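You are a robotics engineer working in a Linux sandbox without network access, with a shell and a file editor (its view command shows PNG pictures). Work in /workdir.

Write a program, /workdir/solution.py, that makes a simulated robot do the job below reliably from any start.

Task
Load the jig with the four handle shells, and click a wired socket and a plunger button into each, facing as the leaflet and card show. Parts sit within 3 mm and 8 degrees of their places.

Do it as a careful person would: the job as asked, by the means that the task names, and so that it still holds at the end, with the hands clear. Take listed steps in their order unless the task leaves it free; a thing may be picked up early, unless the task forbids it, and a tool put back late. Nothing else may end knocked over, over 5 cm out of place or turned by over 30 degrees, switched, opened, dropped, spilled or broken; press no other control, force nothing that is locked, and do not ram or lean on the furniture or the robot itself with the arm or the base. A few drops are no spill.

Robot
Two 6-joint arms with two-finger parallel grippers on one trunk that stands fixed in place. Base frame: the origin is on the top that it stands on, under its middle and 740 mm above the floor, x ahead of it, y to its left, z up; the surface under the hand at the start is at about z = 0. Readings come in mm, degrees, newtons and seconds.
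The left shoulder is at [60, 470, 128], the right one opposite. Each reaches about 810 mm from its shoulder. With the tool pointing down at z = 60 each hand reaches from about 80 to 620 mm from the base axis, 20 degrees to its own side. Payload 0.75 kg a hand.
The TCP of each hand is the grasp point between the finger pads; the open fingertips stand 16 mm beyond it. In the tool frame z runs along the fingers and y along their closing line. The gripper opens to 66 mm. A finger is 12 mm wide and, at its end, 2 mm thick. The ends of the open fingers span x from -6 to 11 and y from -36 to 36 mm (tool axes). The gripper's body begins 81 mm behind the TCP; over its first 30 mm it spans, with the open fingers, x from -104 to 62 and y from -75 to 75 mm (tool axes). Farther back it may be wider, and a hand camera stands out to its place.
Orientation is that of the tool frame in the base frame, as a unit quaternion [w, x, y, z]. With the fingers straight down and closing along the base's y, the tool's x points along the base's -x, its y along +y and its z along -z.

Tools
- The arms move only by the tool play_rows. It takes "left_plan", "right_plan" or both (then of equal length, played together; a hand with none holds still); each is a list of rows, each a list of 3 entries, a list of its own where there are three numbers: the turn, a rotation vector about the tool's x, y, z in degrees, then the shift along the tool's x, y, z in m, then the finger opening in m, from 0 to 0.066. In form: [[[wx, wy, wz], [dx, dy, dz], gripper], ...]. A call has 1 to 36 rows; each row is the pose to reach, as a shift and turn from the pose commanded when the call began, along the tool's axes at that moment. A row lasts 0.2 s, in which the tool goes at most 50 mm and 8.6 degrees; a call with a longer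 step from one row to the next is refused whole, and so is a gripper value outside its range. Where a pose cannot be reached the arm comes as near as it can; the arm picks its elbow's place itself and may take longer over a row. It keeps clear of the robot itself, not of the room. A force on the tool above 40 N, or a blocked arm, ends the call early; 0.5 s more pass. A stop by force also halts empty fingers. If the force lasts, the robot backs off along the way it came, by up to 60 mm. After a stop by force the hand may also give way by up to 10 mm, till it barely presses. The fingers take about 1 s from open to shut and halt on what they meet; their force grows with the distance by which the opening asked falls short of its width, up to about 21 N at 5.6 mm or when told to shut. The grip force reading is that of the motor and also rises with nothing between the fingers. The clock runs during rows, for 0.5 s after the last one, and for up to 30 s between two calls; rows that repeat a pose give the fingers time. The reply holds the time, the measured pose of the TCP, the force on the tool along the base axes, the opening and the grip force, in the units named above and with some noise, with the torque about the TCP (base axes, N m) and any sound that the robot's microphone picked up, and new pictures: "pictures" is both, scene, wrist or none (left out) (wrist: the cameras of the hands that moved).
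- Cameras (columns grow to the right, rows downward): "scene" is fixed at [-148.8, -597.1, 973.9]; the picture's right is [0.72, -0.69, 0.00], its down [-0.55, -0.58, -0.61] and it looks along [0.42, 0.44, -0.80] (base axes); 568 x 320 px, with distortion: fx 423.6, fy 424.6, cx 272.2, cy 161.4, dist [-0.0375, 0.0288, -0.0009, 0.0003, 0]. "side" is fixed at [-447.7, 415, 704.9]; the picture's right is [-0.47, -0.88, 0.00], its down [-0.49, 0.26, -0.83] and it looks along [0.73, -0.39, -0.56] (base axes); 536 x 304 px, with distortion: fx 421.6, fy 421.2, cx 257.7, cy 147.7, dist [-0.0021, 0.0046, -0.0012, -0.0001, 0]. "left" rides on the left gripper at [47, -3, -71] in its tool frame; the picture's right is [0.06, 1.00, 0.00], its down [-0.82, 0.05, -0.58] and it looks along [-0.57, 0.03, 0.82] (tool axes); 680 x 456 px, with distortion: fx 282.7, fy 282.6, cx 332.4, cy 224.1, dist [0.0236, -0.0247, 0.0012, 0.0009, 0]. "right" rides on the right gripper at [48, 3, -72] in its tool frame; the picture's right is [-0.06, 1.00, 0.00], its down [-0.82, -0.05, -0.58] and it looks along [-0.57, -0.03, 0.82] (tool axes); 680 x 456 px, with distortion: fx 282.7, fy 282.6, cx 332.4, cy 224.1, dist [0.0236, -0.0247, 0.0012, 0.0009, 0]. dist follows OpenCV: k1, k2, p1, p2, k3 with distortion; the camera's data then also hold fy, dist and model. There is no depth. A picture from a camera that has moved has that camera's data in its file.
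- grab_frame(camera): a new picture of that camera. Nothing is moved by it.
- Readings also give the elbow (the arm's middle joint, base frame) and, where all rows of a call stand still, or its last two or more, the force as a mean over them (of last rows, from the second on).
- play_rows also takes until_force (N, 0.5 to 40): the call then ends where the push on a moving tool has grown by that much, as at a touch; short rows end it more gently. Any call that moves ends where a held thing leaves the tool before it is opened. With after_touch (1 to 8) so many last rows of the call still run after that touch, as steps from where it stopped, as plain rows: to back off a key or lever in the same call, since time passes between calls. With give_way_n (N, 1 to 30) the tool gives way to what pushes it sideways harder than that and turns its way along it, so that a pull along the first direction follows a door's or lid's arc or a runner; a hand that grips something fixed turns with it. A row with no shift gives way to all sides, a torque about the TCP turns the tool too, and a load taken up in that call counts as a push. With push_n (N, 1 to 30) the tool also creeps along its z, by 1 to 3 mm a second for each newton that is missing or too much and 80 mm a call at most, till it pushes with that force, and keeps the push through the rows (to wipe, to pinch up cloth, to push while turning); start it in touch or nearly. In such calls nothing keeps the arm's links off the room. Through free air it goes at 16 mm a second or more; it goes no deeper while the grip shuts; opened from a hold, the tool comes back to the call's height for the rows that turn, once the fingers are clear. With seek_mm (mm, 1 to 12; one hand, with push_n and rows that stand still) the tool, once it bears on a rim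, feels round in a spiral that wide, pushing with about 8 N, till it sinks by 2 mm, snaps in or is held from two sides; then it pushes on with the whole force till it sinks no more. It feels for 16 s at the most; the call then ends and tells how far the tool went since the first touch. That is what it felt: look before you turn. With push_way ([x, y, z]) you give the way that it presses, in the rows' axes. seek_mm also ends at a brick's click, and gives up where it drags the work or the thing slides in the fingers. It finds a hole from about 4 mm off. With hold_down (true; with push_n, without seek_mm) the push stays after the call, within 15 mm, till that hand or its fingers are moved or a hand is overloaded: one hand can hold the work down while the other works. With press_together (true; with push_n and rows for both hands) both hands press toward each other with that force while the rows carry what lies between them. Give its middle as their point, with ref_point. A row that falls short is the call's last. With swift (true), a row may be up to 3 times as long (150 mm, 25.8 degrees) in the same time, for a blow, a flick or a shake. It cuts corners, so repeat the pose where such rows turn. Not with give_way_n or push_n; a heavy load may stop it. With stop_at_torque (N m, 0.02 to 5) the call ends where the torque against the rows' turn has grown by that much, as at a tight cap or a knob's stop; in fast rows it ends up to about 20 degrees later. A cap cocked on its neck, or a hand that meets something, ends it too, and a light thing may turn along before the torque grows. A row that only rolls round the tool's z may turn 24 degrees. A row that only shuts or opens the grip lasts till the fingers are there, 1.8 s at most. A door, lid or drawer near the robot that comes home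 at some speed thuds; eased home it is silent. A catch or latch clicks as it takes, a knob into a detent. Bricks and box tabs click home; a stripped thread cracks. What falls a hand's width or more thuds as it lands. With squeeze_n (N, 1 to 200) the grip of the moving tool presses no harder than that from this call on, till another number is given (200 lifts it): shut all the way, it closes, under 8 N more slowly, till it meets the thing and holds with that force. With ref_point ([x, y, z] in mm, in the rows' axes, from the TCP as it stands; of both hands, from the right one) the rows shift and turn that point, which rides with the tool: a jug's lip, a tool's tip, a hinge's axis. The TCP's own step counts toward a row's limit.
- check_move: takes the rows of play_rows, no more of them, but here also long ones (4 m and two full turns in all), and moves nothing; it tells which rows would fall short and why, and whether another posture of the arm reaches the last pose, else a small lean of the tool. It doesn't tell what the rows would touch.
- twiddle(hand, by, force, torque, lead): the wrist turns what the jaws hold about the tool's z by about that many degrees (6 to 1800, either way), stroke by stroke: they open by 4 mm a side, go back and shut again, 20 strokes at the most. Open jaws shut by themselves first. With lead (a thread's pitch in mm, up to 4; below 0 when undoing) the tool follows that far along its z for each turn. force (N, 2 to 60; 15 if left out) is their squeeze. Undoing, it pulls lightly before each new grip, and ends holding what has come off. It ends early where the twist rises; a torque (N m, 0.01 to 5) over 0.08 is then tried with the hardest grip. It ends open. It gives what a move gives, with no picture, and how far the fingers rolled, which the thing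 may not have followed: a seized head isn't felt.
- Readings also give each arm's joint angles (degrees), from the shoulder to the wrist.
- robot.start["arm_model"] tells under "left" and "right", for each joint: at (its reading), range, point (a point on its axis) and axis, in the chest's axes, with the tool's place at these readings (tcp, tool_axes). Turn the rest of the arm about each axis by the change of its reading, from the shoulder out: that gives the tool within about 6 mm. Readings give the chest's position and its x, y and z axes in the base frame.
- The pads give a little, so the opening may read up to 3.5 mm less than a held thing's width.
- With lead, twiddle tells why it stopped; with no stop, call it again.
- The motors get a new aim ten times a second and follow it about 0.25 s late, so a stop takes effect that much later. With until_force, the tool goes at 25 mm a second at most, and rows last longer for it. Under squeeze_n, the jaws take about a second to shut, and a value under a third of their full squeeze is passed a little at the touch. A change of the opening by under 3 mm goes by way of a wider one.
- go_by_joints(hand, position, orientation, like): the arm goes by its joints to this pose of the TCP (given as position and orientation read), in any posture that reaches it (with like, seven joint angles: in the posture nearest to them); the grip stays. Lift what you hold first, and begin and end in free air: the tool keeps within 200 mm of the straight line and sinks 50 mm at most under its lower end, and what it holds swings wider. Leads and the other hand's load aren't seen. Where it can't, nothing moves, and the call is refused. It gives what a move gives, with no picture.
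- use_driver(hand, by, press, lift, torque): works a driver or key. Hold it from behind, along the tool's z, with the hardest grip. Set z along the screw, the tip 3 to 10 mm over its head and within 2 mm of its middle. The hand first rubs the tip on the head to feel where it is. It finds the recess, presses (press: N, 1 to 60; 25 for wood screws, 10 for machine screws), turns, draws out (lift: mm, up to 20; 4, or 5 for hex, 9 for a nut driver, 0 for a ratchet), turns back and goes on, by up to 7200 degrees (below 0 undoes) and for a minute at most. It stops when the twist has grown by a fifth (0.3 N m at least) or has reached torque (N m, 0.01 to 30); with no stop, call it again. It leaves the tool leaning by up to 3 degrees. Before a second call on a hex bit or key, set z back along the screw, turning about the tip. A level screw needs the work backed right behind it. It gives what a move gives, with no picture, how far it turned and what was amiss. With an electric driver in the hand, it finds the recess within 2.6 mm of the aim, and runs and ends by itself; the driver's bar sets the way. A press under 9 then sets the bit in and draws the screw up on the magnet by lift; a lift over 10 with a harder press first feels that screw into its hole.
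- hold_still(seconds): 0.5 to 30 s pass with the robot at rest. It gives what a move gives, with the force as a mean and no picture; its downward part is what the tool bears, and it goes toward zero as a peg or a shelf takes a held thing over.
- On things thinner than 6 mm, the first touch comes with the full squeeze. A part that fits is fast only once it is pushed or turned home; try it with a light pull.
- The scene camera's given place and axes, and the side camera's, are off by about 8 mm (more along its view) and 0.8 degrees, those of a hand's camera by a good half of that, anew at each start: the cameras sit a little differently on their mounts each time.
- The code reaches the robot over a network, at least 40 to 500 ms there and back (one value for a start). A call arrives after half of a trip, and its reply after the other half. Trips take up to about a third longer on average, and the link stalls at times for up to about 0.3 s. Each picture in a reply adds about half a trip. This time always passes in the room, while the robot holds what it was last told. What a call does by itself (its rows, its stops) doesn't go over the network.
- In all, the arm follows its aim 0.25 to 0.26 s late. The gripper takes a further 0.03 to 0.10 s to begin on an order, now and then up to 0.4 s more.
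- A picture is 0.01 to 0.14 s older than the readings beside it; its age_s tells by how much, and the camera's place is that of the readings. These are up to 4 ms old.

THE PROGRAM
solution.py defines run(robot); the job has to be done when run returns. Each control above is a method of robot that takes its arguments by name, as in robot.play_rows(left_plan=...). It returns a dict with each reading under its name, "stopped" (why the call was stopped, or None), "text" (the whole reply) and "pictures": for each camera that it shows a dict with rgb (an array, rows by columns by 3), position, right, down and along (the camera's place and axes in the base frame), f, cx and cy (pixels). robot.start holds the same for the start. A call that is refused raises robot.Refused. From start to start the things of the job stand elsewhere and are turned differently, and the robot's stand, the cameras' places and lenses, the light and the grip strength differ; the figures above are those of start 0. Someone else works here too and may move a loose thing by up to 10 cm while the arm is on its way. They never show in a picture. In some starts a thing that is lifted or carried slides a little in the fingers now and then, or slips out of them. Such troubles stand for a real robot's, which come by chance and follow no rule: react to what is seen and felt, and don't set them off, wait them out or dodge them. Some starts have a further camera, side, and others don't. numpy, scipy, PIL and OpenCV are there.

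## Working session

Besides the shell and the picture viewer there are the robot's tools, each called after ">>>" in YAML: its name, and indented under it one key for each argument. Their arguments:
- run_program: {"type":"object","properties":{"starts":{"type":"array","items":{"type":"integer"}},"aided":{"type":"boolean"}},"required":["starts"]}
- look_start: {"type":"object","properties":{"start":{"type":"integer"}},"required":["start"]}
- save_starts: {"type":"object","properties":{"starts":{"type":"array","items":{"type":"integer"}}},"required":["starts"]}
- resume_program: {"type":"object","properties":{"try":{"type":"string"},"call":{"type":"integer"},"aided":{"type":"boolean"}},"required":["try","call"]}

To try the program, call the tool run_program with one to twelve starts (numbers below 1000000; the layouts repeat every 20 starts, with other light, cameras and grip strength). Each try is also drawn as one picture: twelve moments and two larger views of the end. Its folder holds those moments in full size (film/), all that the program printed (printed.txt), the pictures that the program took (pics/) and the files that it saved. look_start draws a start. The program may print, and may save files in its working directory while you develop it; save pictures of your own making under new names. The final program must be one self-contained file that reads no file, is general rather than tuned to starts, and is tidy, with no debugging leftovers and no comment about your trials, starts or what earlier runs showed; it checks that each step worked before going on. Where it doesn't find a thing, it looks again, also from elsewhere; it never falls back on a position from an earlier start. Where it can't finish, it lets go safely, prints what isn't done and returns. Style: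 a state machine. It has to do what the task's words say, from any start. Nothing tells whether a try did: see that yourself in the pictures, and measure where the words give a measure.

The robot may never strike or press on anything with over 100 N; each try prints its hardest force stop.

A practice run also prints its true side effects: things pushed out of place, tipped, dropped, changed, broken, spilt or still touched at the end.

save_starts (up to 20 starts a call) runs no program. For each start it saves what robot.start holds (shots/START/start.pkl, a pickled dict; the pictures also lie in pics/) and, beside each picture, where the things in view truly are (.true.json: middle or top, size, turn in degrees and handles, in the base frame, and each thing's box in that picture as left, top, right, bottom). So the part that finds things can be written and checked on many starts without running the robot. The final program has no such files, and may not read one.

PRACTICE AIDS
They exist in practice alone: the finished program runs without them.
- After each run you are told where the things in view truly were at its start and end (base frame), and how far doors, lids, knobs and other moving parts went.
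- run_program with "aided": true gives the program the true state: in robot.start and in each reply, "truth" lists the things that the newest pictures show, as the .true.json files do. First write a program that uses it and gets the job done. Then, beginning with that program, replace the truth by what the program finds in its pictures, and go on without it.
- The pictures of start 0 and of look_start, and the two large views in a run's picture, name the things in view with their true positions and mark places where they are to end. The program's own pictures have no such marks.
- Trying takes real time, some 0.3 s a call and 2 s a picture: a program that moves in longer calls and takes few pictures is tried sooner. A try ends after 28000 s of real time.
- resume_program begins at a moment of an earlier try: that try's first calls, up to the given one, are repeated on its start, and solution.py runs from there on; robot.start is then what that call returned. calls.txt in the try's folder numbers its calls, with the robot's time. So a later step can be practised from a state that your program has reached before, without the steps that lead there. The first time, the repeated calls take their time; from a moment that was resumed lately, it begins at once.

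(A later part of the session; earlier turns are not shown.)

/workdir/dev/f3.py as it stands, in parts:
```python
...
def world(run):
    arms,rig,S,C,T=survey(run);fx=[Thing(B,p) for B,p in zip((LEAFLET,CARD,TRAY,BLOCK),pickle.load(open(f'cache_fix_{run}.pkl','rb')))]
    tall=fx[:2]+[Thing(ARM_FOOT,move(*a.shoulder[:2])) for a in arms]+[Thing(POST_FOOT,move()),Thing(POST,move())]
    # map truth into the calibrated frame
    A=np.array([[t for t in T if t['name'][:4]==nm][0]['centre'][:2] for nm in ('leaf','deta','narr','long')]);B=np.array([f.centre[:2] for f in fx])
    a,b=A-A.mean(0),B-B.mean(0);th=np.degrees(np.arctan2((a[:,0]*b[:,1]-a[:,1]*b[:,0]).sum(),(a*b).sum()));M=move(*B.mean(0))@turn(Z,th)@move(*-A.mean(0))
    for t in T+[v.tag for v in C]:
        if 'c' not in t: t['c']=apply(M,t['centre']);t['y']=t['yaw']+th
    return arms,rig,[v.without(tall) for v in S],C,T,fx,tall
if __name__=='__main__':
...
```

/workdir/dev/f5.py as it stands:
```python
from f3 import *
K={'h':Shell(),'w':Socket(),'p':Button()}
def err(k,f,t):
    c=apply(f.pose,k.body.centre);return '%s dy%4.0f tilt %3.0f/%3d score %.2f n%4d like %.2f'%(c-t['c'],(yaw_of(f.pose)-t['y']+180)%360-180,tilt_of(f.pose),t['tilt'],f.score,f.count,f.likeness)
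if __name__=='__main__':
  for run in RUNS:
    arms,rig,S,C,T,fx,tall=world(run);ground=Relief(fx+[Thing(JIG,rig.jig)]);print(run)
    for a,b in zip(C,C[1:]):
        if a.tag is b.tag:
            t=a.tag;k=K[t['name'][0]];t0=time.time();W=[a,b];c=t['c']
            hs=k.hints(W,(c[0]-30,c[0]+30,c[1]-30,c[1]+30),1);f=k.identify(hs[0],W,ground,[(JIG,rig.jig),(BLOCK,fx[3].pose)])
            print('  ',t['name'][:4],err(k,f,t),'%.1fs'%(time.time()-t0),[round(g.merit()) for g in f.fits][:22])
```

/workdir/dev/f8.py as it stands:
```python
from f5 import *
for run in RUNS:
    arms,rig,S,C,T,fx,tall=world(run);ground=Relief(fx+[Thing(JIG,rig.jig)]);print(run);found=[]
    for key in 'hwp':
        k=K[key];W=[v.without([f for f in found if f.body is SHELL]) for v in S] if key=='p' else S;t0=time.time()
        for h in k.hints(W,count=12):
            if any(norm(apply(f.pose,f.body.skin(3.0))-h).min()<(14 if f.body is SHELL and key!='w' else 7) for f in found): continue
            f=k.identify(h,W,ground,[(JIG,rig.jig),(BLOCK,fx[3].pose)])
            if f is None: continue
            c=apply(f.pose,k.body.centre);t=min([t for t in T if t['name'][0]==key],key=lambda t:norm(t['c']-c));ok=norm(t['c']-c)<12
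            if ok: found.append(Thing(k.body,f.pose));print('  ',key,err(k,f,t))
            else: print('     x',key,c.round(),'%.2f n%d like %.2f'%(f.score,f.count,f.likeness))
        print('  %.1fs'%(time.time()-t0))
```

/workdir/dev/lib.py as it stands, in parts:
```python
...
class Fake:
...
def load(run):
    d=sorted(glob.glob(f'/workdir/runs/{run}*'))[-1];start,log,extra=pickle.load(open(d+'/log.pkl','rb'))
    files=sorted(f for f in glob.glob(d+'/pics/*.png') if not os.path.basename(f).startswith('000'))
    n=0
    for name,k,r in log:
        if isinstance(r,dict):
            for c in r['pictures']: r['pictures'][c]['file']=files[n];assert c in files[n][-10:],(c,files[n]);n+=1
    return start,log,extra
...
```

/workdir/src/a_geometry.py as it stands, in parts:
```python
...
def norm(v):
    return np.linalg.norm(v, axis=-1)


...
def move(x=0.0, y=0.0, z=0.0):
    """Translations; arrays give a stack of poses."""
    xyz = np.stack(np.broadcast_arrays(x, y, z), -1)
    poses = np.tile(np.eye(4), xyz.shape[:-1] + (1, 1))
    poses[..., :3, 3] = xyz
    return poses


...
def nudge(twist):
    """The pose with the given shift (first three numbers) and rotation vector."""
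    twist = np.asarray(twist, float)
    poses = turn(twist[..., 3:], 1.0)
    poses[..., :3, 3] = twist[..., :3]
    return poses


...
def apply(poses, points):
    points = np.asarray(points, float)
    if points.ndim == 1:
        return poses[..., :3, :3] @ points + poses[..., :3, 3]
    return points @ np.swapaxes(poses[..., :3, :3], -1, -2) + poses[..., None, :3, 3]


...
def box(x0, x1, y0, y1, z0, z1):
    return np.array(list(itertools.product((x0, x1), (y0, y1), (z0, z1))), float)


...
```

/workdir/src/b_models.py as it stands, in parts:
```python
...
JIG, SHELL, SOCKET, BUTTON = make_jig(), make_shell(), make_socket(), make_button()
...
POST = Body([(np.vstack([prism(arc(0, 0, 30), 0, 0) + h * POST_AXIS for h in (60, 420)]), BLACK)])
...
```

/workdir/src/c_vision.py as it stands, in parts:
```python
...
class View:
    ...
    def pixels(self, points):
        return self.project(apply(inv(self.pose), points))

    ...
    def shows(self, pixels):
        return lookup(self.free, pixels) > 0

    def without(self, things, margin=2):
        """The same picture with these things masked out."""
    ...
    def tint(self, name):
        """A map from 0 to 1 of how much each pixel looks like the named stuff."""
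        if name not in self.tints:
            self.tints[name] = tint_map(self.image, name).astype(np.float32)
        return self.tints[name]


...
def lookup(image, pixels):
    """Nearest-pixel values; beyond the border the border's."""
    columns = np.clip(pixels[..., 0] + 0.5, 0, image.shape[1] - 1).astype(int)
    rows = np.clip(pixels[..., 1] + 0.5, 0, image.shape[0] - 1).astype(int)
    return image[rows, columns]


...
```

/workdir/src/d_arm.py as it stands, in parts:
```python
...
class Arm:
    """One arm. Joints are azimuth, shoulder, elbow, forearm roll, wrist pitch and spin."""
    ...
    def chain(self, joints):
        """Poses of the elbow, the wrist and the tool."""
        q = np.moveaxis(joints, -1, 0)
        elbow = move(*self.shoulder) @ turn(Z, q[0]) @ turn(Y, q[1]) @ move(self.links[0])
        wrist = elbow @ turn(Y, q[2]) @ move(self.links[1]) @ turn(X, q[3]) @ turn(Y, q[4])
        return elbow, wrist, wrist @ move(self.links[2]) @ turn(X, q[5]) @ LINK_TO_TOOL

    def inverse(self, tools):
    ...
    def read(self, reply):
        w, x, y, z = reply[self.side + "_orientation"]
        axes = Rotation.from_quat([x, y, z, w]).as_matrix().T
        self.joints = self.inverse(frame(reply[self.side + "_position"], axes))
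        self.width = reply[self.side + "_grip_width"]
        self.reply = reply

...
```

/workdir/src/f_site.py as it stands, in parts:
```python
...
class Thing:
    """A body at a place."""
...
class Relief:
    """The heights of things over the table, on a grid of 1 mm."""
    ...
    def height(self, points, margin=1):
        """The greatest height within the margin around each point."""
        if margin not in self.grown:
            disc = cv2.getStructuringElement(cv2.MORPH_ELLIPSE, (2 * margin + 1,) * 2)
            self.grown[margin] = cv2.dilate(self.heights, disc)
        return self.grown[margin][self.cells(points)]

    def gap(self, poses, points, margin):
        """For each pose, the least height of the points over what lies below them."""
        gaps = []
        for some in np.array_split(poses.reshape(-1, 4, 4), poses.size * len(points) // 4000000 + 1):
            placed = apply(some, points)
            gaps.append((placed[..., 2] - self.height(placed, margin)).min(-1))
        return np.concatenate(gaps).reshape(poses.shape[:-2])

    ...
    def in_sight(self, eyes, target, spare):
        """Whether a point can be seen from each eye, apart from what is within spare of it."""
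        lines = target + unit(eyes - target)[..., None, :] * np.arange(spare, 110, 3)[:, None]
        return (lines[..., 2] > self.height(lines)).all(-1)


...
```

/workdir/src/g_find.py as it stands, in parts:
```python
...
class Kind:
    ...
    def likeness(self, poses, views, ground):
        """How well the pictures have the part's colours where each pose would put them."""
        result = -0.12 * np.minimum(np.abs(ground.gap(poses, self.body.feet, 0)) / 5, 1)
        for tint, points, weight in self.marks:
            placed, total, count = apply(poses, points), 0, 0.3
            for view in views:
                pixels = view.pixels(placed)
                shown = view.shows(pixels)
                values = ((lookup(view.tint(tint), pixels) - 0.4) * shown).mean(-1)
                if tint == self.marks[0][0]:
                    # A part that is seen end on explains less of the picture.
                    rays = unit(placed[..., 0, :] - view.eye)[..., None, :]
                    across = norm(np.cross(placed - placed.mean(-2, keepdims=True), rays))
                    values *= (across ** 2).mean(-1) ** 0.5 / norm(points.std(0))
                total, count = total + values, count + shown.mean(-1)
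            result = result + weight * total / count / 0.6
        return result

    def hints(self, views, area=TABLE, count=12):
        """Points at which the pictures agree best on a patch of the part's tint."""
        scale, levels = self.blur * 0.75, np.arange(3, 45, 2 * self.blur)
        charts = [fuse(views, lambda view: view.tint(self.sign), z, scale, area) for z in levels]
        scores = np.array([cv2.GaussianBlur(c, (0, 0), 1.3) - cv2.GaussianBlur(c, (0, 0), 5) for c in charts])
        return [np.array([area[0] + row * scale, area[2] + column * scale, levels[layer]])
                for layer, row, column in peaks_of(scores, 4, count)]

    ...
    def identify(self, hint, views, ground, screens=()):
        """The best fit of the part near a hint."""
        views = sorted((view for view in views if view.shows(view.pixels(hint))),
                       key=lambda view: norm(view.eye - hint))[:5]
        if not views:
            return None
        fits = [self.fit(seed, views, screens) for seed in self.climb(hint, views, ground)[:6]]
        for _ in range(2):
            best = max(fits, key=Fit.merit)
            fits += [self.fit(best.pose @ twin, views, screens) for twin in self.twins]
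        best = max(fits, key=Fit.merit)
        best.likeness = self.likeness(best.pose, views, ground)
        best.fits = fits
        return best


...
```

View /workdir/v/m.png

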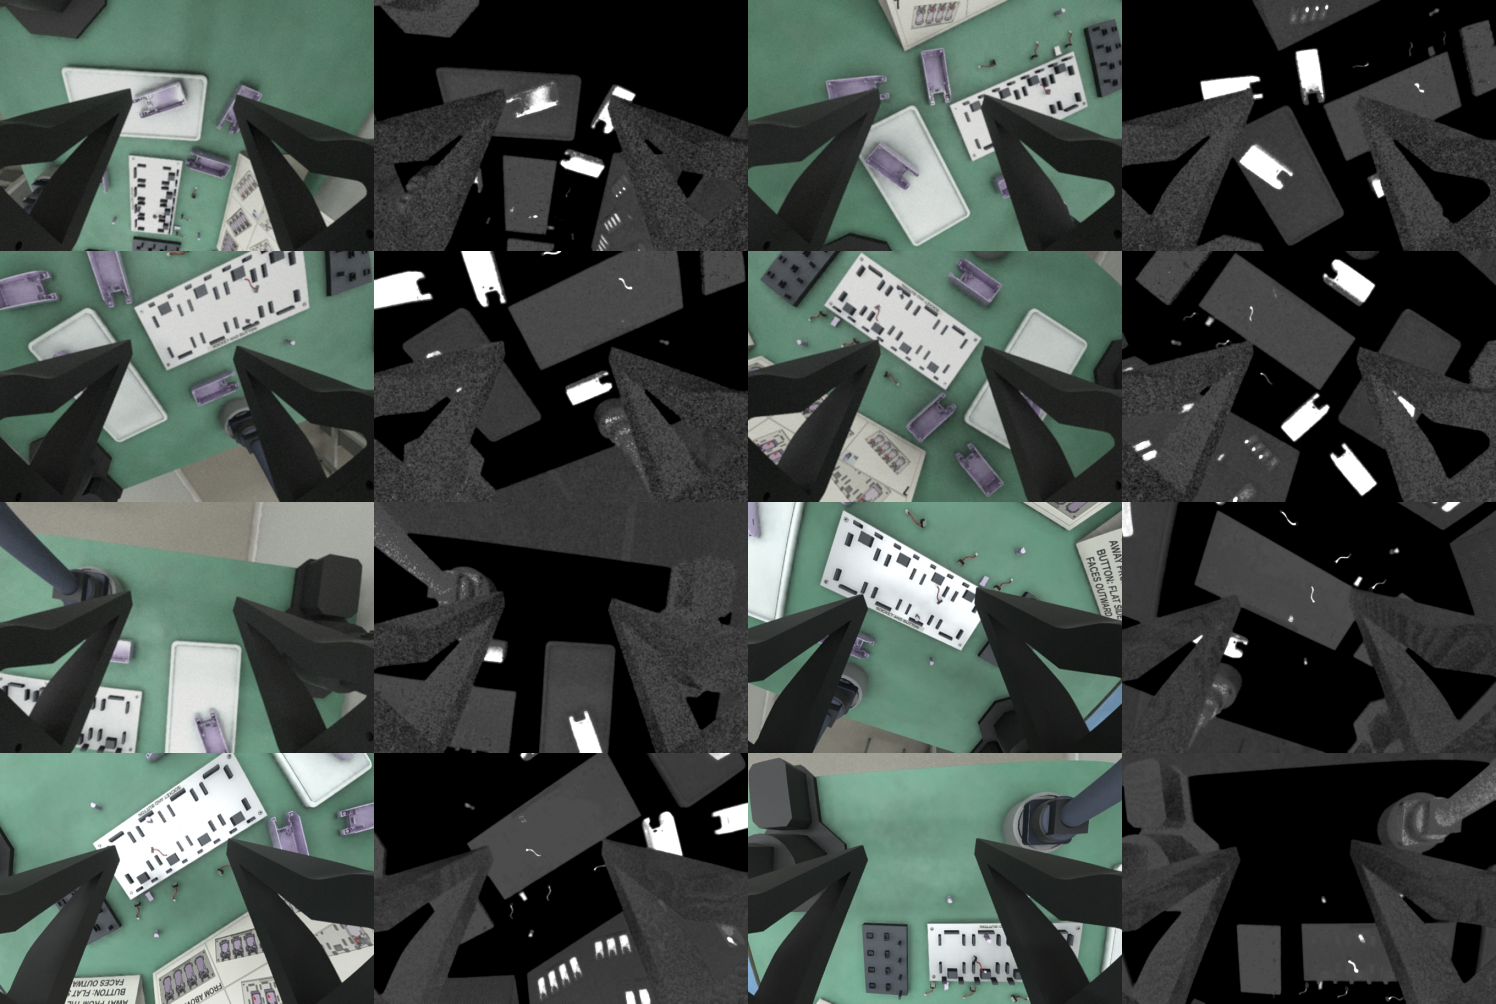

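```bash
cd /workdir; python - <<'E'
p='src/g_find.py';s=open(p).read()
s=s.replace('''            placed, total, count = apply(poses, points), 0, 0.3
''','''            placed = apply(poses, points)
''').replace('''                shown = view.shows(pixels)
                values = ((lookup(view.tint(tint), pixels) - 0.4) * shown).mean(-1)
''','''                values = ((lookup(view.tint(tint), pixels) - 0.4) * view.shows(pixels)).mean(-1)
''').replace('''                total, count = total + values, count + shown.mean(-1)
            result = result + weight * total / count / 0.6
''','''                result = result + weight * values / len(views) / 0.6
''').replace('''        views = sorted((view for view in views if view.shows(view.pixels(hint))),
                       key=lambda view: norm(view.eye - hint))[:5]
''','''        around = hint + box(-1, 1, -1, 1, -0.3, 0.3) * self.blur * 3
        shown = [view.shows(view.pixels(around)).mean() * ground.in_sight(view.eye, hint, 30)
                 / norm(view.eye - hint) for view in views]
        views = [views[index] for index in np.argsort(shown)[:-6:-1] if shown[index] > 0]
''')
open(p,'w').write(s)
p='src/f_site.py';s=open(p).read()
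s=s.replace("np.arange(spare, 110, 3)","np.arange(spare, 330, 3)").replace("        return (lines[..., 2] > self.height(lines)).all(-1)","        beyond = norm(lines - target) > norm(eyes - target)[..., None]\n        return (beyond | (lines[..., 2] > self.height(lines))).all(-1)")
open(p,'w').write(s)
p='dev/f8.py';s=open(p).read()
s=s.replace("W=[v.without([f for f in found if f.body is SHELL]) for v in S] if key=='p' else S","W=[v.without(tall+[f for f in found if f.body is SHELL and key=='p']) for v in S]").replace("k.identify(h,W,","k.identify(h,S,").replace("Relief(fx+","Relief(tall+fx+").replace("            if any(norm","            if sum(f.body is k.body for f in found)==4: break\n            if any(norm")
open(p,'w').write(s)
p='dev/f3.py';s=open(p).read()
s=s.replace("[v.without(tall) for v in S]","S").replace("Thing(POST,move())]","Thing(POST,move())]")
open(p,'w').write(s)
E
cd dev; sed -i 's/Relief(tall+fx+/Relief(tall[:-1]+fx+/' f8.py; python f8.py; python f5.py | cut -c1-90
```

```text
012_start23
   h [-0.56  1.07 -1.4 ] dy  -0 tilt   0/  0 score 0.62 n 716 like 0.61
   h [-1.14  0.91  1.95] dy   1 tilt   1/  0 score 0.55 n 549 like 0.54
   h [-0.7   0.49 -0.31] dy  -0 tilt  10/ 10 score 0.62 n 693 like 0.73
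   h [-1.28  0.62 -0.84] dy   0 tilt   1/  0 score 0.57 n 583 like 0.58
  3.6s
   w [-1.51  0.8  -0.95] dy  -2 tilt  33/ 29 score 0.64 n 384 like 0.68
   w [-1.07  0.59  0.56] dy  -3 tilt  30/ 29 score 0.61 n 373 like 0.47
   w [-2.36  1.25 -1.19] dy   1 tilt 153/157 score 0.62 n 403 like 0.47
   w [-3.94 -4.85  6.59] dy  20 tilt  52/ 29 score 0.34 n 373 like 0.29
  3.5s
   p [-2.09  0.92 -1.4 ] dy  -6 tilt   3/  0 score 0.65 n 141 like 0.47
   p [-1.87  1.32 -1.13] dy  -3 tilt   1/  0 score 0.69 n 149 like 0.48
   p [-1.79  0.57 -0.48] dy  -6 tilt   2/  0 score 0.67 n 171 like 0.30
   p [-1.04  0.52 -0.56] dy  -3 tilt   1/  0 score 0.66 n 171 like 0.27
  6.0s
012_start25
   h [-1.2   1.65 -0.17] dy   0 tilt   3/  0 score 0.64 n 616 like 0.50
   h [-0.66  0.47  0.07] dy   0 tilt  15/ 15 score 0.70 n 554 like 0.53
   h [-0.36  2.08  2.38] dy  -1 tilt   3/  0 score 0.54 n 655 like 0.53
   h [-0.59  0.02 -1.51] dy  -0 tilt   0/  0 score 0.60 n 572 like 0.57
  3.8s
   w [-0.66  0.45 -0.99] dy   1 tilt  47/ 50 score 0.57 n 380 like 0.78
   w [-0.35 -0.1  -0.41] dy   0 tilt  28/ 29 score 0.69 n 413 like 0.65
   w [-0.53  0.29 -0.69] dy  -1 tilt  32/ 29 score 0.64 n 388 like 0.69
   w [-0.21  0.45  0.92] dy  -2 tilt  29/ 29 score 0.64 n 365 like 0.73
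  3.7s
   p [-0.09  0.09  0.3 ] dy   1 tilt   0/  0 score 0.68 n 139 like 0.42
   p [-0.32  0.19 -0.76] dy  -2 tilt   3/  0 score 0.70 n 149 like 0.36
   p [-0.64 -0.4  -0.83] dy   7 tilt   3/  0 score 0.64 n 147 like 0.50
   p [-0.24  0.28  0.02] dy  -1 tilt   0/  0 score 0.70 n 164 like 0.45
  5.8s
012_start27
   h [ 0.17 -0.25 -1.11] dy   0 tilt   0/  0 score 0.48 n 617 like 0.39
   h [ 1.83 -0.46  0.27] dy  -1 tilt   8/  0 score 0.42 n 493 like 0.29
   h [-0.46  1.31 -2.62] dy   0 tilt   5/  0 score 0.49 n 629 like 0.43
   h [-0.14  1.45 -1.71] dy   0 tilt   1/  0 score 0.46 n 565 like 0.47
  3.2s
   w [-0.05  0.05 -0.8 ] dy  -1 tilt  12/ 12 score 0.64 n 392 like 0.69
   w [-0.34  0.14 -0.36] dy  -2 tilt  31/ 29 score 0.61 n 393 like 0.53
   w [-0.25  1.24 -0.11] dy  -1 tilt  66/ 65 score 0.59 n 432 like 0.53
   w [-0.3   0.5  -0.04] dy  -2 tilt  32/ 29 score 0.61 n 381 like 0.42
  3.7s
   p [ 0.57  0.37 -0.34] dy  -0 tilt  89/ 91 score 0.87 n 144 like 0.79
   p [0.03 0.62 0.06] dy  -4 tilt   0/  0 score 0.67 n 171 like 0.33
   p [ 1.72 -0.29 -1.54] dy   6 tilt   8/  0 score 0.62 n 146 like 0.36
   p [ 0.08  0.23 -0.24] dy   2 tilt   3/  0 score 0.71 n 164 like 0.33
  5.5s
012_start39
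   h [ 0.1  -1.44 -0.5 ] dy   0 tilt   4/  0 score 0.55 n 590 like 0.64
   h [-0.41 -0.09 -0.12] dy  -0 tilt   9/  8 score 0.59 n 751 like 0.69
   h [ 0.53 -1.54  8.85] dy   4 tilt  20/  0 score 0.28 n 255 like 0.36
   h [-0.13 -0.58 -0.79] dy  -1 tilt   1/  0 score 0.59 n 520 like 0.64
  3.1s
   w [-0.94 -0.42 -0.1 ] dy  -0 tilt  30/ 29 score 0.64 n 446 like 0.73
   w [-0.59 -0.5  -0.65] dy  -0 tilt  29/ 29 score 0.63 n 432 like 0.70
   w [-0.92 -0.58  0.2 ] dy  -2 tilt  30/ 29 score 0.65 n 314 like 0.34
   w [-0.33 -1.36  0.24] dy  -0 tilt  30/ 29 score 0.62 n 271 like 0.23
  3.4s
   p [-0.32  0.21 -0.75] dy   1 tilt   6/  0 score 0.73 n 139 like 0.29
   p [-0.01 -0.92 -0.16] dy   2 tilt   1/  0 score 0.64 n 160 like 0.34
   p [-1.27 -0.57 -0.99] dy  -0 tilt 100/ 91 score 0.87 n 158 like 0.86
   p [-0.18 -0.77 -0.06] dy  -2 tilt   1/  0 score 0.80 n 149 like 0.54
  5.9s
012_start23
   hand [-1.31  0.95 -0.16] dy  -0 tilt  10/ 10 score 0.79 n 442 like 0.74 0.5s [30, 132, 
   plun [-0.55  1.28  0.41] dy   0 tilt   1/  0 score 0.66 n 164 like 0.57 0.6s [3, 1, -6,
   plun [-0.54  0.99  0.22] dy  -1 tilt   1/  0 score 0.64 n 154 like 0.50 0.6s [2, 12, 32
   wire [-1.08  1.14  0.16] dy  -1 tilt 157/157 score 0.63 n 347 like 0.73 0.3s [96, 93, 3
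   wire [-0.58  0.31  0.52] dy 128 tilt  88/ 90 score 0.52 n 322 like 0.63 0.3s [52, 54, 5
012_start25
   plun [-1.3   0.96 -1.11] dy   0 tilt   0/  0 score 0.66 n 146 like 0.57 0.6s [-19, -6, 
   plun [-2.   -0.21 -0.53] dy  -0 tilt   7/  0 score 0.50 n 164 like 0.60 0.6s [-8, 18, -
   wire [-1.24  0.15 -0.61] dy  -1 tilt  29/ 29 score 0.72 n 346 like 0.74 0.3s [123, 124,
   wire [-1.17  0.05 -1.83] dy   0 tilt  49/ 50 score 0.70 n 363 like 0.66 0.3s [127, 125,
012_start27
   wire [-0.38  0.45 -3.6 ] dy  -0 tilt  64/ 65 score 0.62 n 354 like 0.74 0.3s [93, 54, 6
   plun [-0.97  0.14 -2.83] dy   2 tilt   1/  0 score 0.64 n 111 like 0.41 0.6s [-2, 2, -1
   wire [-0.18 -0.54 -1.95] dy  -0 tilt  12/ 12 score 0.67 n 357 like 0.74 0.3s [103, 109,
   plun [ 0.44  0.33 -1.62] dy   0 tilt   1/  0 score 0.65 n 154 like 0.52 0.6s [2, -1, 6,
   plun [ 0.27  0.18 -2.92] dy  -0 tilt  91/ 91 score 0.76 n 154 like 0.75 0.5s [19, 38, 3
012_start39
   hand [-0.21 -0.27 -1.06] dy  -0 tilt   8/  8 score 0.77 n 498 like 0.82 0.4s [140, 18, 
   plun [-0.26 -0.84 -1.5 ] dy   0 tilt  91/ 91 score 0.73 n 153 like 0.85 0.5s [17, 35, 3
   plun [ 0.11 -0.69 -1.63] dy   2 tilt   0/  0 score 0.67 n 116 like 0.50 0.6s [-4, 14, 3
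   plun [-0.19 -1.01 -1.11] dy  -1 tilt   1/  0 score 0.61 n 146 like 0.55 0.6s [36, 10, 3
   wire [-0.37 -0.68 -0.66] dy  -1 tilt  29/ 29 score 0.66 n 352 like 0.83 0.3s [108, 109,
```

```bash
cd /workdir/dev; cat > g1.py <<'E'
from f5 import *
start,log,tags=load('012_start25');a=Arm(Fake(start),'right');cmd=a.chain(a.command)[2]
for i,(n,k,r) in enumerate(log):
    if n=='play_rows' and 'right_plan' in k:
        w,d,g=k['right_plan'][-1];cmd=cmd@nudge(np.r_[np.array(d)*1000,w]);a.read(r)
        if 'out of reach' in r['text']: cmd=a.chain(a.joints)[2];print('reset')
        if 50<i<85 and len(k['right_plan'])>3: print(i,a.joints-a.inverse(cmd))
for run in RUNS:
    arms,rig,S,C,T,fx,tall=world(run);ground=Relief(fx+[Thing(JIG,rig.jig)])
    for a,b in zip(C,C[1:]):
        if a.tag is b.tag and a.tag['name'][0]=='w':
            t=a.tag;k=K['w'];W=[a,b];c=t['c'];f=k.identify(k.hints(W,(c[0]-30,c[0]+30,c[1]-30,c[1]+30),1)[0],W,ground);print(t['tilt'],f.pose[2,:3],ground.gap(f.pose,SOCKET.feet,0))
h=ConvexHull(SOCKET.corners);com=np.array([-1,.3,6.5])
for s,e in zip(h.simplices,h.equations):
    A=SOCKET.corners[s];p=com-(e[:3]@com+e[3])*e[:3];b=np.linalg.lstsq(np.vstack([A.T,np.ones(3)]),np.r_[p,1],rcond=None)[0]
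    if b.min()>-.02: print('rest',-e[:3],round(np.degrees(np.arccos(-e[2]))),round(-(e[:3]@com+e[3]),1),b)
E
python g1.py
```

```text
52 [ 0.17 -0.48  0.2  -0.25  0.16 -0.27]
53 [ 0.19 -0.7   0.54 -0.28 -0.18 -0.11]
54 [ 0.1  -0.56  0.22 -0.18 -0.   -0.17]
57 [ 0.13  0.39 -0.3  -0.56 -0.08  0.57]
60 [ 0.66 -0.38  0.82 -0.85 -0.27  0.48]
reset
63 [0. 0. 0. 0. 0. 0.]
65 [ 0.03 -0.04 -0.42  0.13  0.4  -0.01]
68 [ 0.13 -0.5  -0.26  0.6   0.2   0.38]
71 [ 0.02  2.5  -0.97  0.49  0.58  0.39]
72 [-0.02  1.52 -1.12  0.34  0.55  0.15]
75 [-0.33  1.95 -1.37  0.71  0.5  -0.34]
78 [-0.31  1.3  -0.52  0.45 -0.19 -0.62]
82 [ 0.02 -0.6   0.36  0.71 -0.43 -0.7 ]
157 [-0.33 -0.21 -0.92] 0.21286528661544324
90 [-1.    0.    0.04] 0.31927269495150723
29 [0.49 0.   0.87] -0.7476107008825412
50 [ 0.75 -0.01  0.66] -1.5092561132334819
65 [0.58 0.69 0.43] -3.3664491612014333
12 [0.2  0.   0.98] -1.830101589402247
29 [ 0.48 -0.01  0.88] -0.8988323332549882
rest [-0.46  0.76  0.45] 63 7.7 [0.69 0.19 0.12]
rest [0.59 0.67 0.45] 63 6.4 [0.25 0.68 0.07]
rest [-0.32 -0.95 -0.  ] 90 6.6 [0.06 0.67 0.27]
rest [-0.09 -0.9   0.44] 64 6.6 [0.09 0.51 0.4 ]
rest [ 0.    0.72 -0.69] 134 7.1 [0.44 0.31 0.26]
rest [ 0.49 -0.    0.87] 29 6.0 [0.4  0.52 0.08]
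rest [-0. -0.  1.] 0 6.5 [0.54 0.18 0.28]
rest [-0.    0.91  0.42] 65 6.8 [0.67 0.23 0.1 ]
rest [0. 1. 0.] 90 6.4 [0.41 0.28 0.31]
rest [0.5  0.86 0.  ] 90 6.4 [0.3  0.65 0.05]
rest [-1.  0.  0.] 90 3.8 [0.47 0.43 0.1 ]
```

```bash
cd /workdir && wc -l src/*.py dev/*.py && cat src/a_geometry.py src/b_models.py
```

```text
   169 src/a_geometry.py
   133 src/b_models.py
   265 src/c_vision.py
   180 src/d_arm.py
   163 src/e_rig.py
   144 src/f_site.py
   146 src/g_find.py
    24 dev/b1.py
    32 dev/base0.py
    35 dev/c1.py
    27 dev/cov.py
     7 dev/d1.py
     8 dev/f1.py
     7 dev/f2.py
    23 dev/f3.py
    11 dev/f4.py
    12 dev/f5.py
    12 dev/f6.py
    16 dev/f7.py
    14 dev/f8.py
     5 dev/f9.py
    37 dev/fingcal.py
    73 dev/fit.py
    16 dev/g1.py
    44 dev/geo.py
     8 dev/h1.py
    52 dev/jigcal.py
    27 dev/k3.py
    19 dev/k4.py
    45 dev/kcal.py
    27 dev/kcal2.py
    18 dev/kin.py
    25 dev/lens.py
    37 dev/lib.py
    30 dev/m1.py
    11 dev/m2.py
    25 dev/m3.py
    19 dev/m4.py
    32 dev/m5.py
    20 dev/m6.py
    14 dev/mont.py
     4 dev/n1.py
    14 dev/n2.py
    24 dev/n3.py
     7 dev/n4.py
     7 dev/n5.py
    25 dev/n6.py
    12 dev/q1.py
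    22 dev/rec.py
    33 dev/s1.py
    35 dev/s2.py
    44 dev/s3.py
     6 dev/sh.py
    30 dev/shape.py
    11 dev/sheet.py
    23 dev/shell0.py
    18 dev/shell1.py
    10 dev/st7.py
    10 dev/t1.py
    16 dev/t2.py
    14 dev/tr.py
    18 dev/v6.py
    36 dev/v7.py
    21 dev/x0.py
    46 dev/x1.py
    32 dev/x2.py
  2530 total
"""Load the jig with four handle shells and click a socket and a button into each.

Lengths are in mm, angles in degrees, and poses are 4x4 matrices. The hand cameras are
calibrated on the jig and on the fingers, things are located by fitting the edges of their
models, and a state machine takes each part from where it lies to its place.
"""
import copy
import functools
import itertools

import cv2
import numpy as np
from scipy import ndimage
from scipy.spatial import ConvexHull
from scipy.spatial.transform import Rotation

# --------------------------------------------------------------------------- geometry

X, Y, Z = np.eye(3)
inv = np.linalg.inv


def norm(v):
    return np.linalg.norm(v, axis=-1)


def unit(v):
    return v / (norm(v)[..., None] + 1e-12)


def move(x=0.0, y=0.0, z=0.0):
    """Translations; arrays give a stack of poses."""
    xyz = np.stack(np.broadcast_arrays(x, y, z), -1)
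    poses = np.tile(np.eye(4), xyz.shape[:-1] + (1, 1))
    poses[..., :3, 3] = xyz
    return poses


def turn(axis, angle):
    """Rotations about a unit axis; arrays give a stack of poses."""
    vectors = np.radians(np.asarray(angle, float))[..., None] * axis
    poses = np.tile(np.eye(4), vectors.shape[:-1] + (1, 1))
    matrices = Rotation.from_rotvec(vectors.reshape(-1, 3)).as_matrix()
    poses[..., :3, :3] = matrices.reshape(vectors.shape + (3,))
    return poses


def nudge(twist):
    """The pose with the given shift (first three numbers) and rotation vector."""
    twist = np.asarray(twist, float)
    poses = turn(twist[..., 3:], 1.0)
    poses[..., :3, 3] = twist[..., :3]
    return poses


def twist_of(poses):
    vectors = Rotation.from_matrix(poses[..., :3, :3].reshape(-1, 3, 3)).as_rotvec()
    shifts = poses[..., :3, 3]
    return np.concatenate([shifts, np.degrees(vectors).reshape(shifts.shape)], -1)


def frame(origin, axes):
    """The pose with this origin and these (nearly orthonormal) x, y and z axes."""
    pose = move(*origin)
    pose[:3, :3] = Rotation.from_matrix(np.array(axes, float).T).as_matrix()
    return pose


def apply(poses, points):
    points = np.asarray(points, float)
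    if points.ndim == 1:
        return poses[..., :3, :3] @ points + poses[..., :3, 3]
    return points @ np.swapaxes(poses[..., :3, :3], -1, -2) + poses[..., None, :3, 3]


def angle_between(a, b):
    trace = (a[..., :3, :3] * b[..., :3, :3]).sum((-1, -2))
    return np.degrees(np.arccos(np.clip((trace - 1) / 2, -1, 1)))


def yaw_of(pose):
    return np.degrees(np.arctan2(pose[..., 1, 0], pose[..., 0, 0]))


def tilt_of(pose):
    return np.degrees(np.arccos(np.clip(pose[..., 2, 2], -1, 1)))


def combinations(*values):
    return [v.ravel() for v in np.meshgrid(*values, indexing="ij")]


def box(x0, x1, y0, y1, z0, z1):
    return np.array(list(itertools.product((x0, x1), (y0, y1), (z0, z1))), float)


def prism(outline, z0, z1):
    return np.array([[x, y, z] for x, y in outline for z in (z0, z1)], float)


def arc(x, y, radius, first=0, last=330, count=12):
    angles = np.radians(np.linspace(first, last, count))
    return np.c_[x + radius * np.cos(angles), y + radius * np.sin(angles)]


def mirrored(points):
    return points * [1, -1, 1]


class Body:
    """A rigid thing: a union of convex solids, each given as (corners, material)."""

    def __init__(self, solids):
        self.solids = solids
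        self.corners = np.vstack([corners for corners, _ in solids])
        self.centre = (self.corners.min(0) + self.corners.max(0)) / 2
        self.feet = self.corners[np.unique((self.corners @ combinations(*[(-1, 0.01, 1)] * 3)).argmax(0))]
        self.materials = np.array([material for _, material in solids])
        planes, ends, normals, owners, self.triangles = [], [], [], [], []
        for index, (corners, _) in enumerate(solids):
            hull = ConvexHull(corners)
            faces = hull.equations
            planes.append(faces[np.unique(faces.round(4) + 0.0, axis=0, return_index=True)[1]])
            self.triangles += list(corners[hull.simplices])
            for i, (triangle, neighbours) in enumerate(zip(hull.simplices, hull.neighbors)):
                for opposite, j in enumerate(neighbours):
                    if j > i and np.abs(faces[i] - faces[j]).max() > 1e-4:
                        ends.append(corners[np.delete(triangle, opposite)])
                        normals.append([faces[i, :3], faces[j, :3]])
                        owners.append(index)
        self.ends, self.normals, self.owners = np.array(ends), np.array(normals), np.array(owners)
        self.planes = planes
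        self.hubs = np.array([(c.min(0) + c.max(0)) / 2 for c, _ in solids])
        self.radii = np.array([norm(c - hub).max() for (c, _), hub in zip(solids, self.hubs)])

    def cast(self, eye, rays):
        """Distance, solid and surface normal at which unit rays from eye enter the body."""
        depth = np.full(len(rays), np.inf)
        solid = np.full(len(rays), -1)
        normal = np.zeros((len(rays), 3))
        hubs = self.hubs - eye
        near = (hubs ** 2).sum(1)[:, None] - (hubs @ rays.T) ** 2 < self.radii[:, None] ** 2
        for index in np.nonzero(near.any(1))[0]:
            planes, which = self.planes[index], np.nonzero(near[index])[0]
            slope = rays[which] @ planes[:, :3].T + 1e-12
            reach = -(planes[:, :3] @ eye + planes[:, 3]) / slope
            entries = np.where(slope < 0, reach, -np.inf)
            entry, leave = entries.max(1), np.where(slope > 0, reach, np.inf).min(1)
            first = (entry < leave) & (leave > 0) & (entry < depth[which])
            depth[which[first]], solid[which[first]] = entry[first], index
            normal[which[first]] = planes[entries[first].argmax(1), :3]
        return depth, solid, normal

    @functools.lru_cache(maxsize=64)
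    def skin(self, spacing):
        """Points that cover the surface, at most spacing apart."""
        points = []
        for triangle in self.triangles:
            sides = norm(triangle - np.roll(triangle, 1, 0))
            a, b, c = np.roll(triangle, -(sides.argmax() + 1), 0)
            u, v = combinations(*[np.linspace(0, 1, int(norm(end - a) / spacing) + 2)
                                  for end in (b, c)])
            keep = u + v <= 1.0001
            points += [a + u[keep, None] * (b - a) + v[keep, None] * (c - a),
                       np.linspace(b, c, int(norm(c - b) / spacing) + 2)]
        points = np.vstack(points)
        return points[np.unique((points / spacing * 1.5).round(), axis=0, return_index=True)[1]]


# --------------------------------------------------------------------------- models

OPEN_AIR, BLACK, WHITE, PURPLE, RED, METAL = range(6)
# The way in which each material's colour stands out from what is around it.
SIGNATURES = np.array([[0, 0, 0], [-1, -1, -1], [1, 1, 1], [1.5, -3, 1.5], [3, -2.4, -0.6],
                       [0, 0, 0]], np.float32) / 3

PLATE_TOP = 10.0
NEST_YS = (-108.0, -36.0, 36.0, 108.0)


def chamfered(corners, axis, sides):
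    """A box whose top edges are chamfered on the given sides along an axis."""
    for side in sides:
        along = corners[:, axis] * side
        top = (corners[:, 2] == corners[:, 2].max()) & (along == along.max())
        shoulders = corners[top] - 3 * Z
        corners = corners.copy()
        corners[top, axis] -= 2 * side
        corners = np.vstack([corners, shoulders])
    return corners


def make_jig():
    """Origin: on the plate's top, amid the nests; x points the way of the forks."""
    sides = [chamfered(box(-50, -28, 22.6, 28.6, 0, 9), 1, [-1]),
             chamfered(box(16, 38, 22.6, 28.6, 0, 9), 1, [-1]),
             chamfered(box(53.1, 59.1, 13, 24, 0, 15), 0, [-1])]
    nest = [chamfered(box(-59.1, -53.1, -16, 16, 0, 9), 0, [1]),
            chamfered(box(32, 50, -11, 11, 0, 10), 1, [1, -1])]
    nest += sides + [mirrored(block) for block in sides]
    return Body([(box(-72.8, 64.8, -153, 153, -PLATE_TOP, 0), WHITE)]
                + [(block + y * Y, BLACK) for y in NEST_YS for block in nest])


TIP = np.array([3.6, 0.0, 15.7])


def finger(opening, back):
    """One finger in the tool frame, from its tip to the section at z = back."""
    tip = box(-1.4, 8.6, -0.08, 1.55, TIP[2], TIP[2])
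    middle = box(-14.1, 15.7, 3.45, 17.5, -20, -20)
    section = tip + (middle - tip) * (back - TIP[2]) / (-20 - TIP[2])
    return np.vstack([tip[::2], section[::2]]) + opening / 2 * Y


@functools.lru_cache(maxsize=64)
def fingers(opening):
    one = finger(opening, -30)
    return Body([(one, BLACK), (mirrored(one), BLACK)])


def make_shell():
    """Origin: under the middle of the floor; the fork points along x."""
    profile = np.r_[[(-50, 0), (-50, 27)], arc(38.8, 13.5, 13.5, -90, 90, 7)]
    half = [np.array([[x, y, z] for x, z in profile for y in (20.4, 22.05)]),
            prism(arc(-47.35, 16.8, 2.3, 0, 315, 8), 1, 26), prism(arc(46.6, 16.5, 2.45, 0, 315, 8), 1, 17.4),
            box(50.7, 52.5, 11.6, 20.5, 5, 16.4), box(29.4, 34.7, 11.6, 13.1, 0, 16.4),
            box(43.6, 50.8, 11.6, 13.1, 1, 16.4), box(34.6, 43.7, 11.6, 13.1, 0, 11.1),
            box(20, 27.8, 6.45, 7.8, 1, 7.2)]
    rest = [box(-52.3, -50.9, -20, 20, 0, 27), box(-51, 27.9, -20.5, 20.5, 0, 1.8),
            box(27.75, 29.4, -13.1, 13.1, 0, 7.55), prism(arc(12.8, 15.5, 2.2, 0, 315, 8), 1, 16.4),
            box(19, 20, -7.8, 7.8, 1, 7.2), box(12.6, 13.55, -20.5, -7.55, 1, 6.3),
            box(26.2, 27, -20.5, -7.55, 1, 6.3), box(13.5, 26.2, -8.3, -7.55, 1, 6.3)]
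    return Body([(solid, PURPLE) for solid in half + [mirrored(h) for h in half] + rest])


LEAD = np.array([(0.37, 0.77, 12.7), (-2.68, 0.65, 14.67), (-9.26, 1.25, 15.18), (-13.91, 5.07, 16.36),
                 (-18.66, 11.69, 17.45), (-22.42, 13.7, 17.77), (-26.8, 13.67, 17.8)])
PLUG = np.array([-29.26, 12.97, 18.06])


def wire(points, material):
    solids = []
        along = unit(b - a)
        across = unit(np.cross(along, Z))
        ring = arc(0, 0, 0.76, 0, 315, 8) @ np.array([across, np.cross(along, across)])
        solids.append((np.vstack([a - 0.2 * along + ring, b + 0.2 * along + ring]), material))
    return solids


def make_socket():
    """Origin: under the snout, which goes in first; the lead leaves along -x."""
    return Body([(box(-2.7, 2.7, -6.07, 6.07, 4.0, 10.1), BLACK),
                 (box(-1.83, 0.38, -3.26, 3.26, 9, 12.2), BLACK),
                 (box(-2.58, 2.8, -4.82, 4.82, 2.0, 9.96), METAL),
                 (box(-1.64, 1.86, -4.2, 4.2, 0, 2.1), METAL),
                 (box(-2.39, 2.39, -2.23, 2.23, -1.09, 1.09) + PLUG, WHITE)]
                + wire(LEAD, RED) + wire(LEAD - 1.23 * Y, BLACK))


def make_button():
    """Origin: under the middle of the foot; the flat side faces -y."""
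    def section(radius, middle, flat):
        return np.vstack([arc(0, middle, radius, 0, 180, 9), [[-radius, flat], [radius, flat]]])
    return Body([(prism(section(5.3, -1.0, -4.3), 0, 4), PURPLE),
                 (prism(section(4.6, -0.6, -3.86), 3.5, 19.15), PURPLE)])


def make_board(width):
    """A printed board that leans back from its front edge at y = -96."""
    corners = [[x, y, z] for x in (-width / 2, width / 2) for y, z in ((-96, 0), (96, 0), (57, 265))]
    return Body([(np.array(corners, float), WHITE)])


@functools.lru_cache(maxsize=64)
def finger_cloud(opening):
    root = box(-26, 26, 3, 26, -81, -42) + opening / 2 * Y
    points = np.vstack([Body([(finger(opening, -12), BLACK)]).skin(3.0),
                        Body([(finger(opening, -42), BLACK), (root, BLACK)]).skin(9.0)])
    return np.vstack([points, mirrored(points)])


JIG, SHELL, SOCKET, BUTTON = make_jig(), make_shell(), make_socket(), make_button()
LEAFLET, CARD = make_board(420), make_board(220)
TRAY = Body([(box(-75, 75, -145, 145, 0, 10), WHITE)]
            + [(wall * side, WHITE) for side in ([1, 1, 1], [-1, -1, 1])
               for wall in (box(69, 75, -145, 145, 9, 16), box(-70, 70, 139, 145, 9, 16))])
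BLOCK = Body([(box(-50, 50, -87, 87, 0, 12), BLACK)]
             + [(pocket + y * Y, BLACK) for y in (-63, -21, 21, 63)
                for pocket in (box(-11.5, -2, -8.5, 8.5, 11, 18), box(24, 38, -6.5, 6.5, 11, 18),
                               box(-39, -34, 10.5, 16, 11, 28))])
# The hand behind the fingers: rail, camera, bracket and wrist.
BULK = Body([(box(-29, 29, -75, 75, -105, -81), BLACK), (box(30, 60, -13, 13, -90, -60), BLACK),
             (box(-104, -25, -25, 25, -148, -95), BLACK),
             (box(-35, 35, -35, 35, -220, -105), BLACK)]).skin(18.0)
POST_FOOT = Body([(prism(arc(0, 0, 54), 0, 38), BLACK), (prism(arc(-5, 0, 38), 0, 85), BLACK)])
POST_AXIS = unit(np.array([-0.28, 0, 1]))
POST = Body([(np.vstack([prism(arc(0, 0, 30), 0, 0) + h * POST_AXIS for h in (60, 420)]), BLACK)])
ARM_FOOT = Body([(prism(arc(0, 0, 102), 0, 22), BLACK), (prism(arc(0, 0, 58), 0, 150), BLACK)])
```

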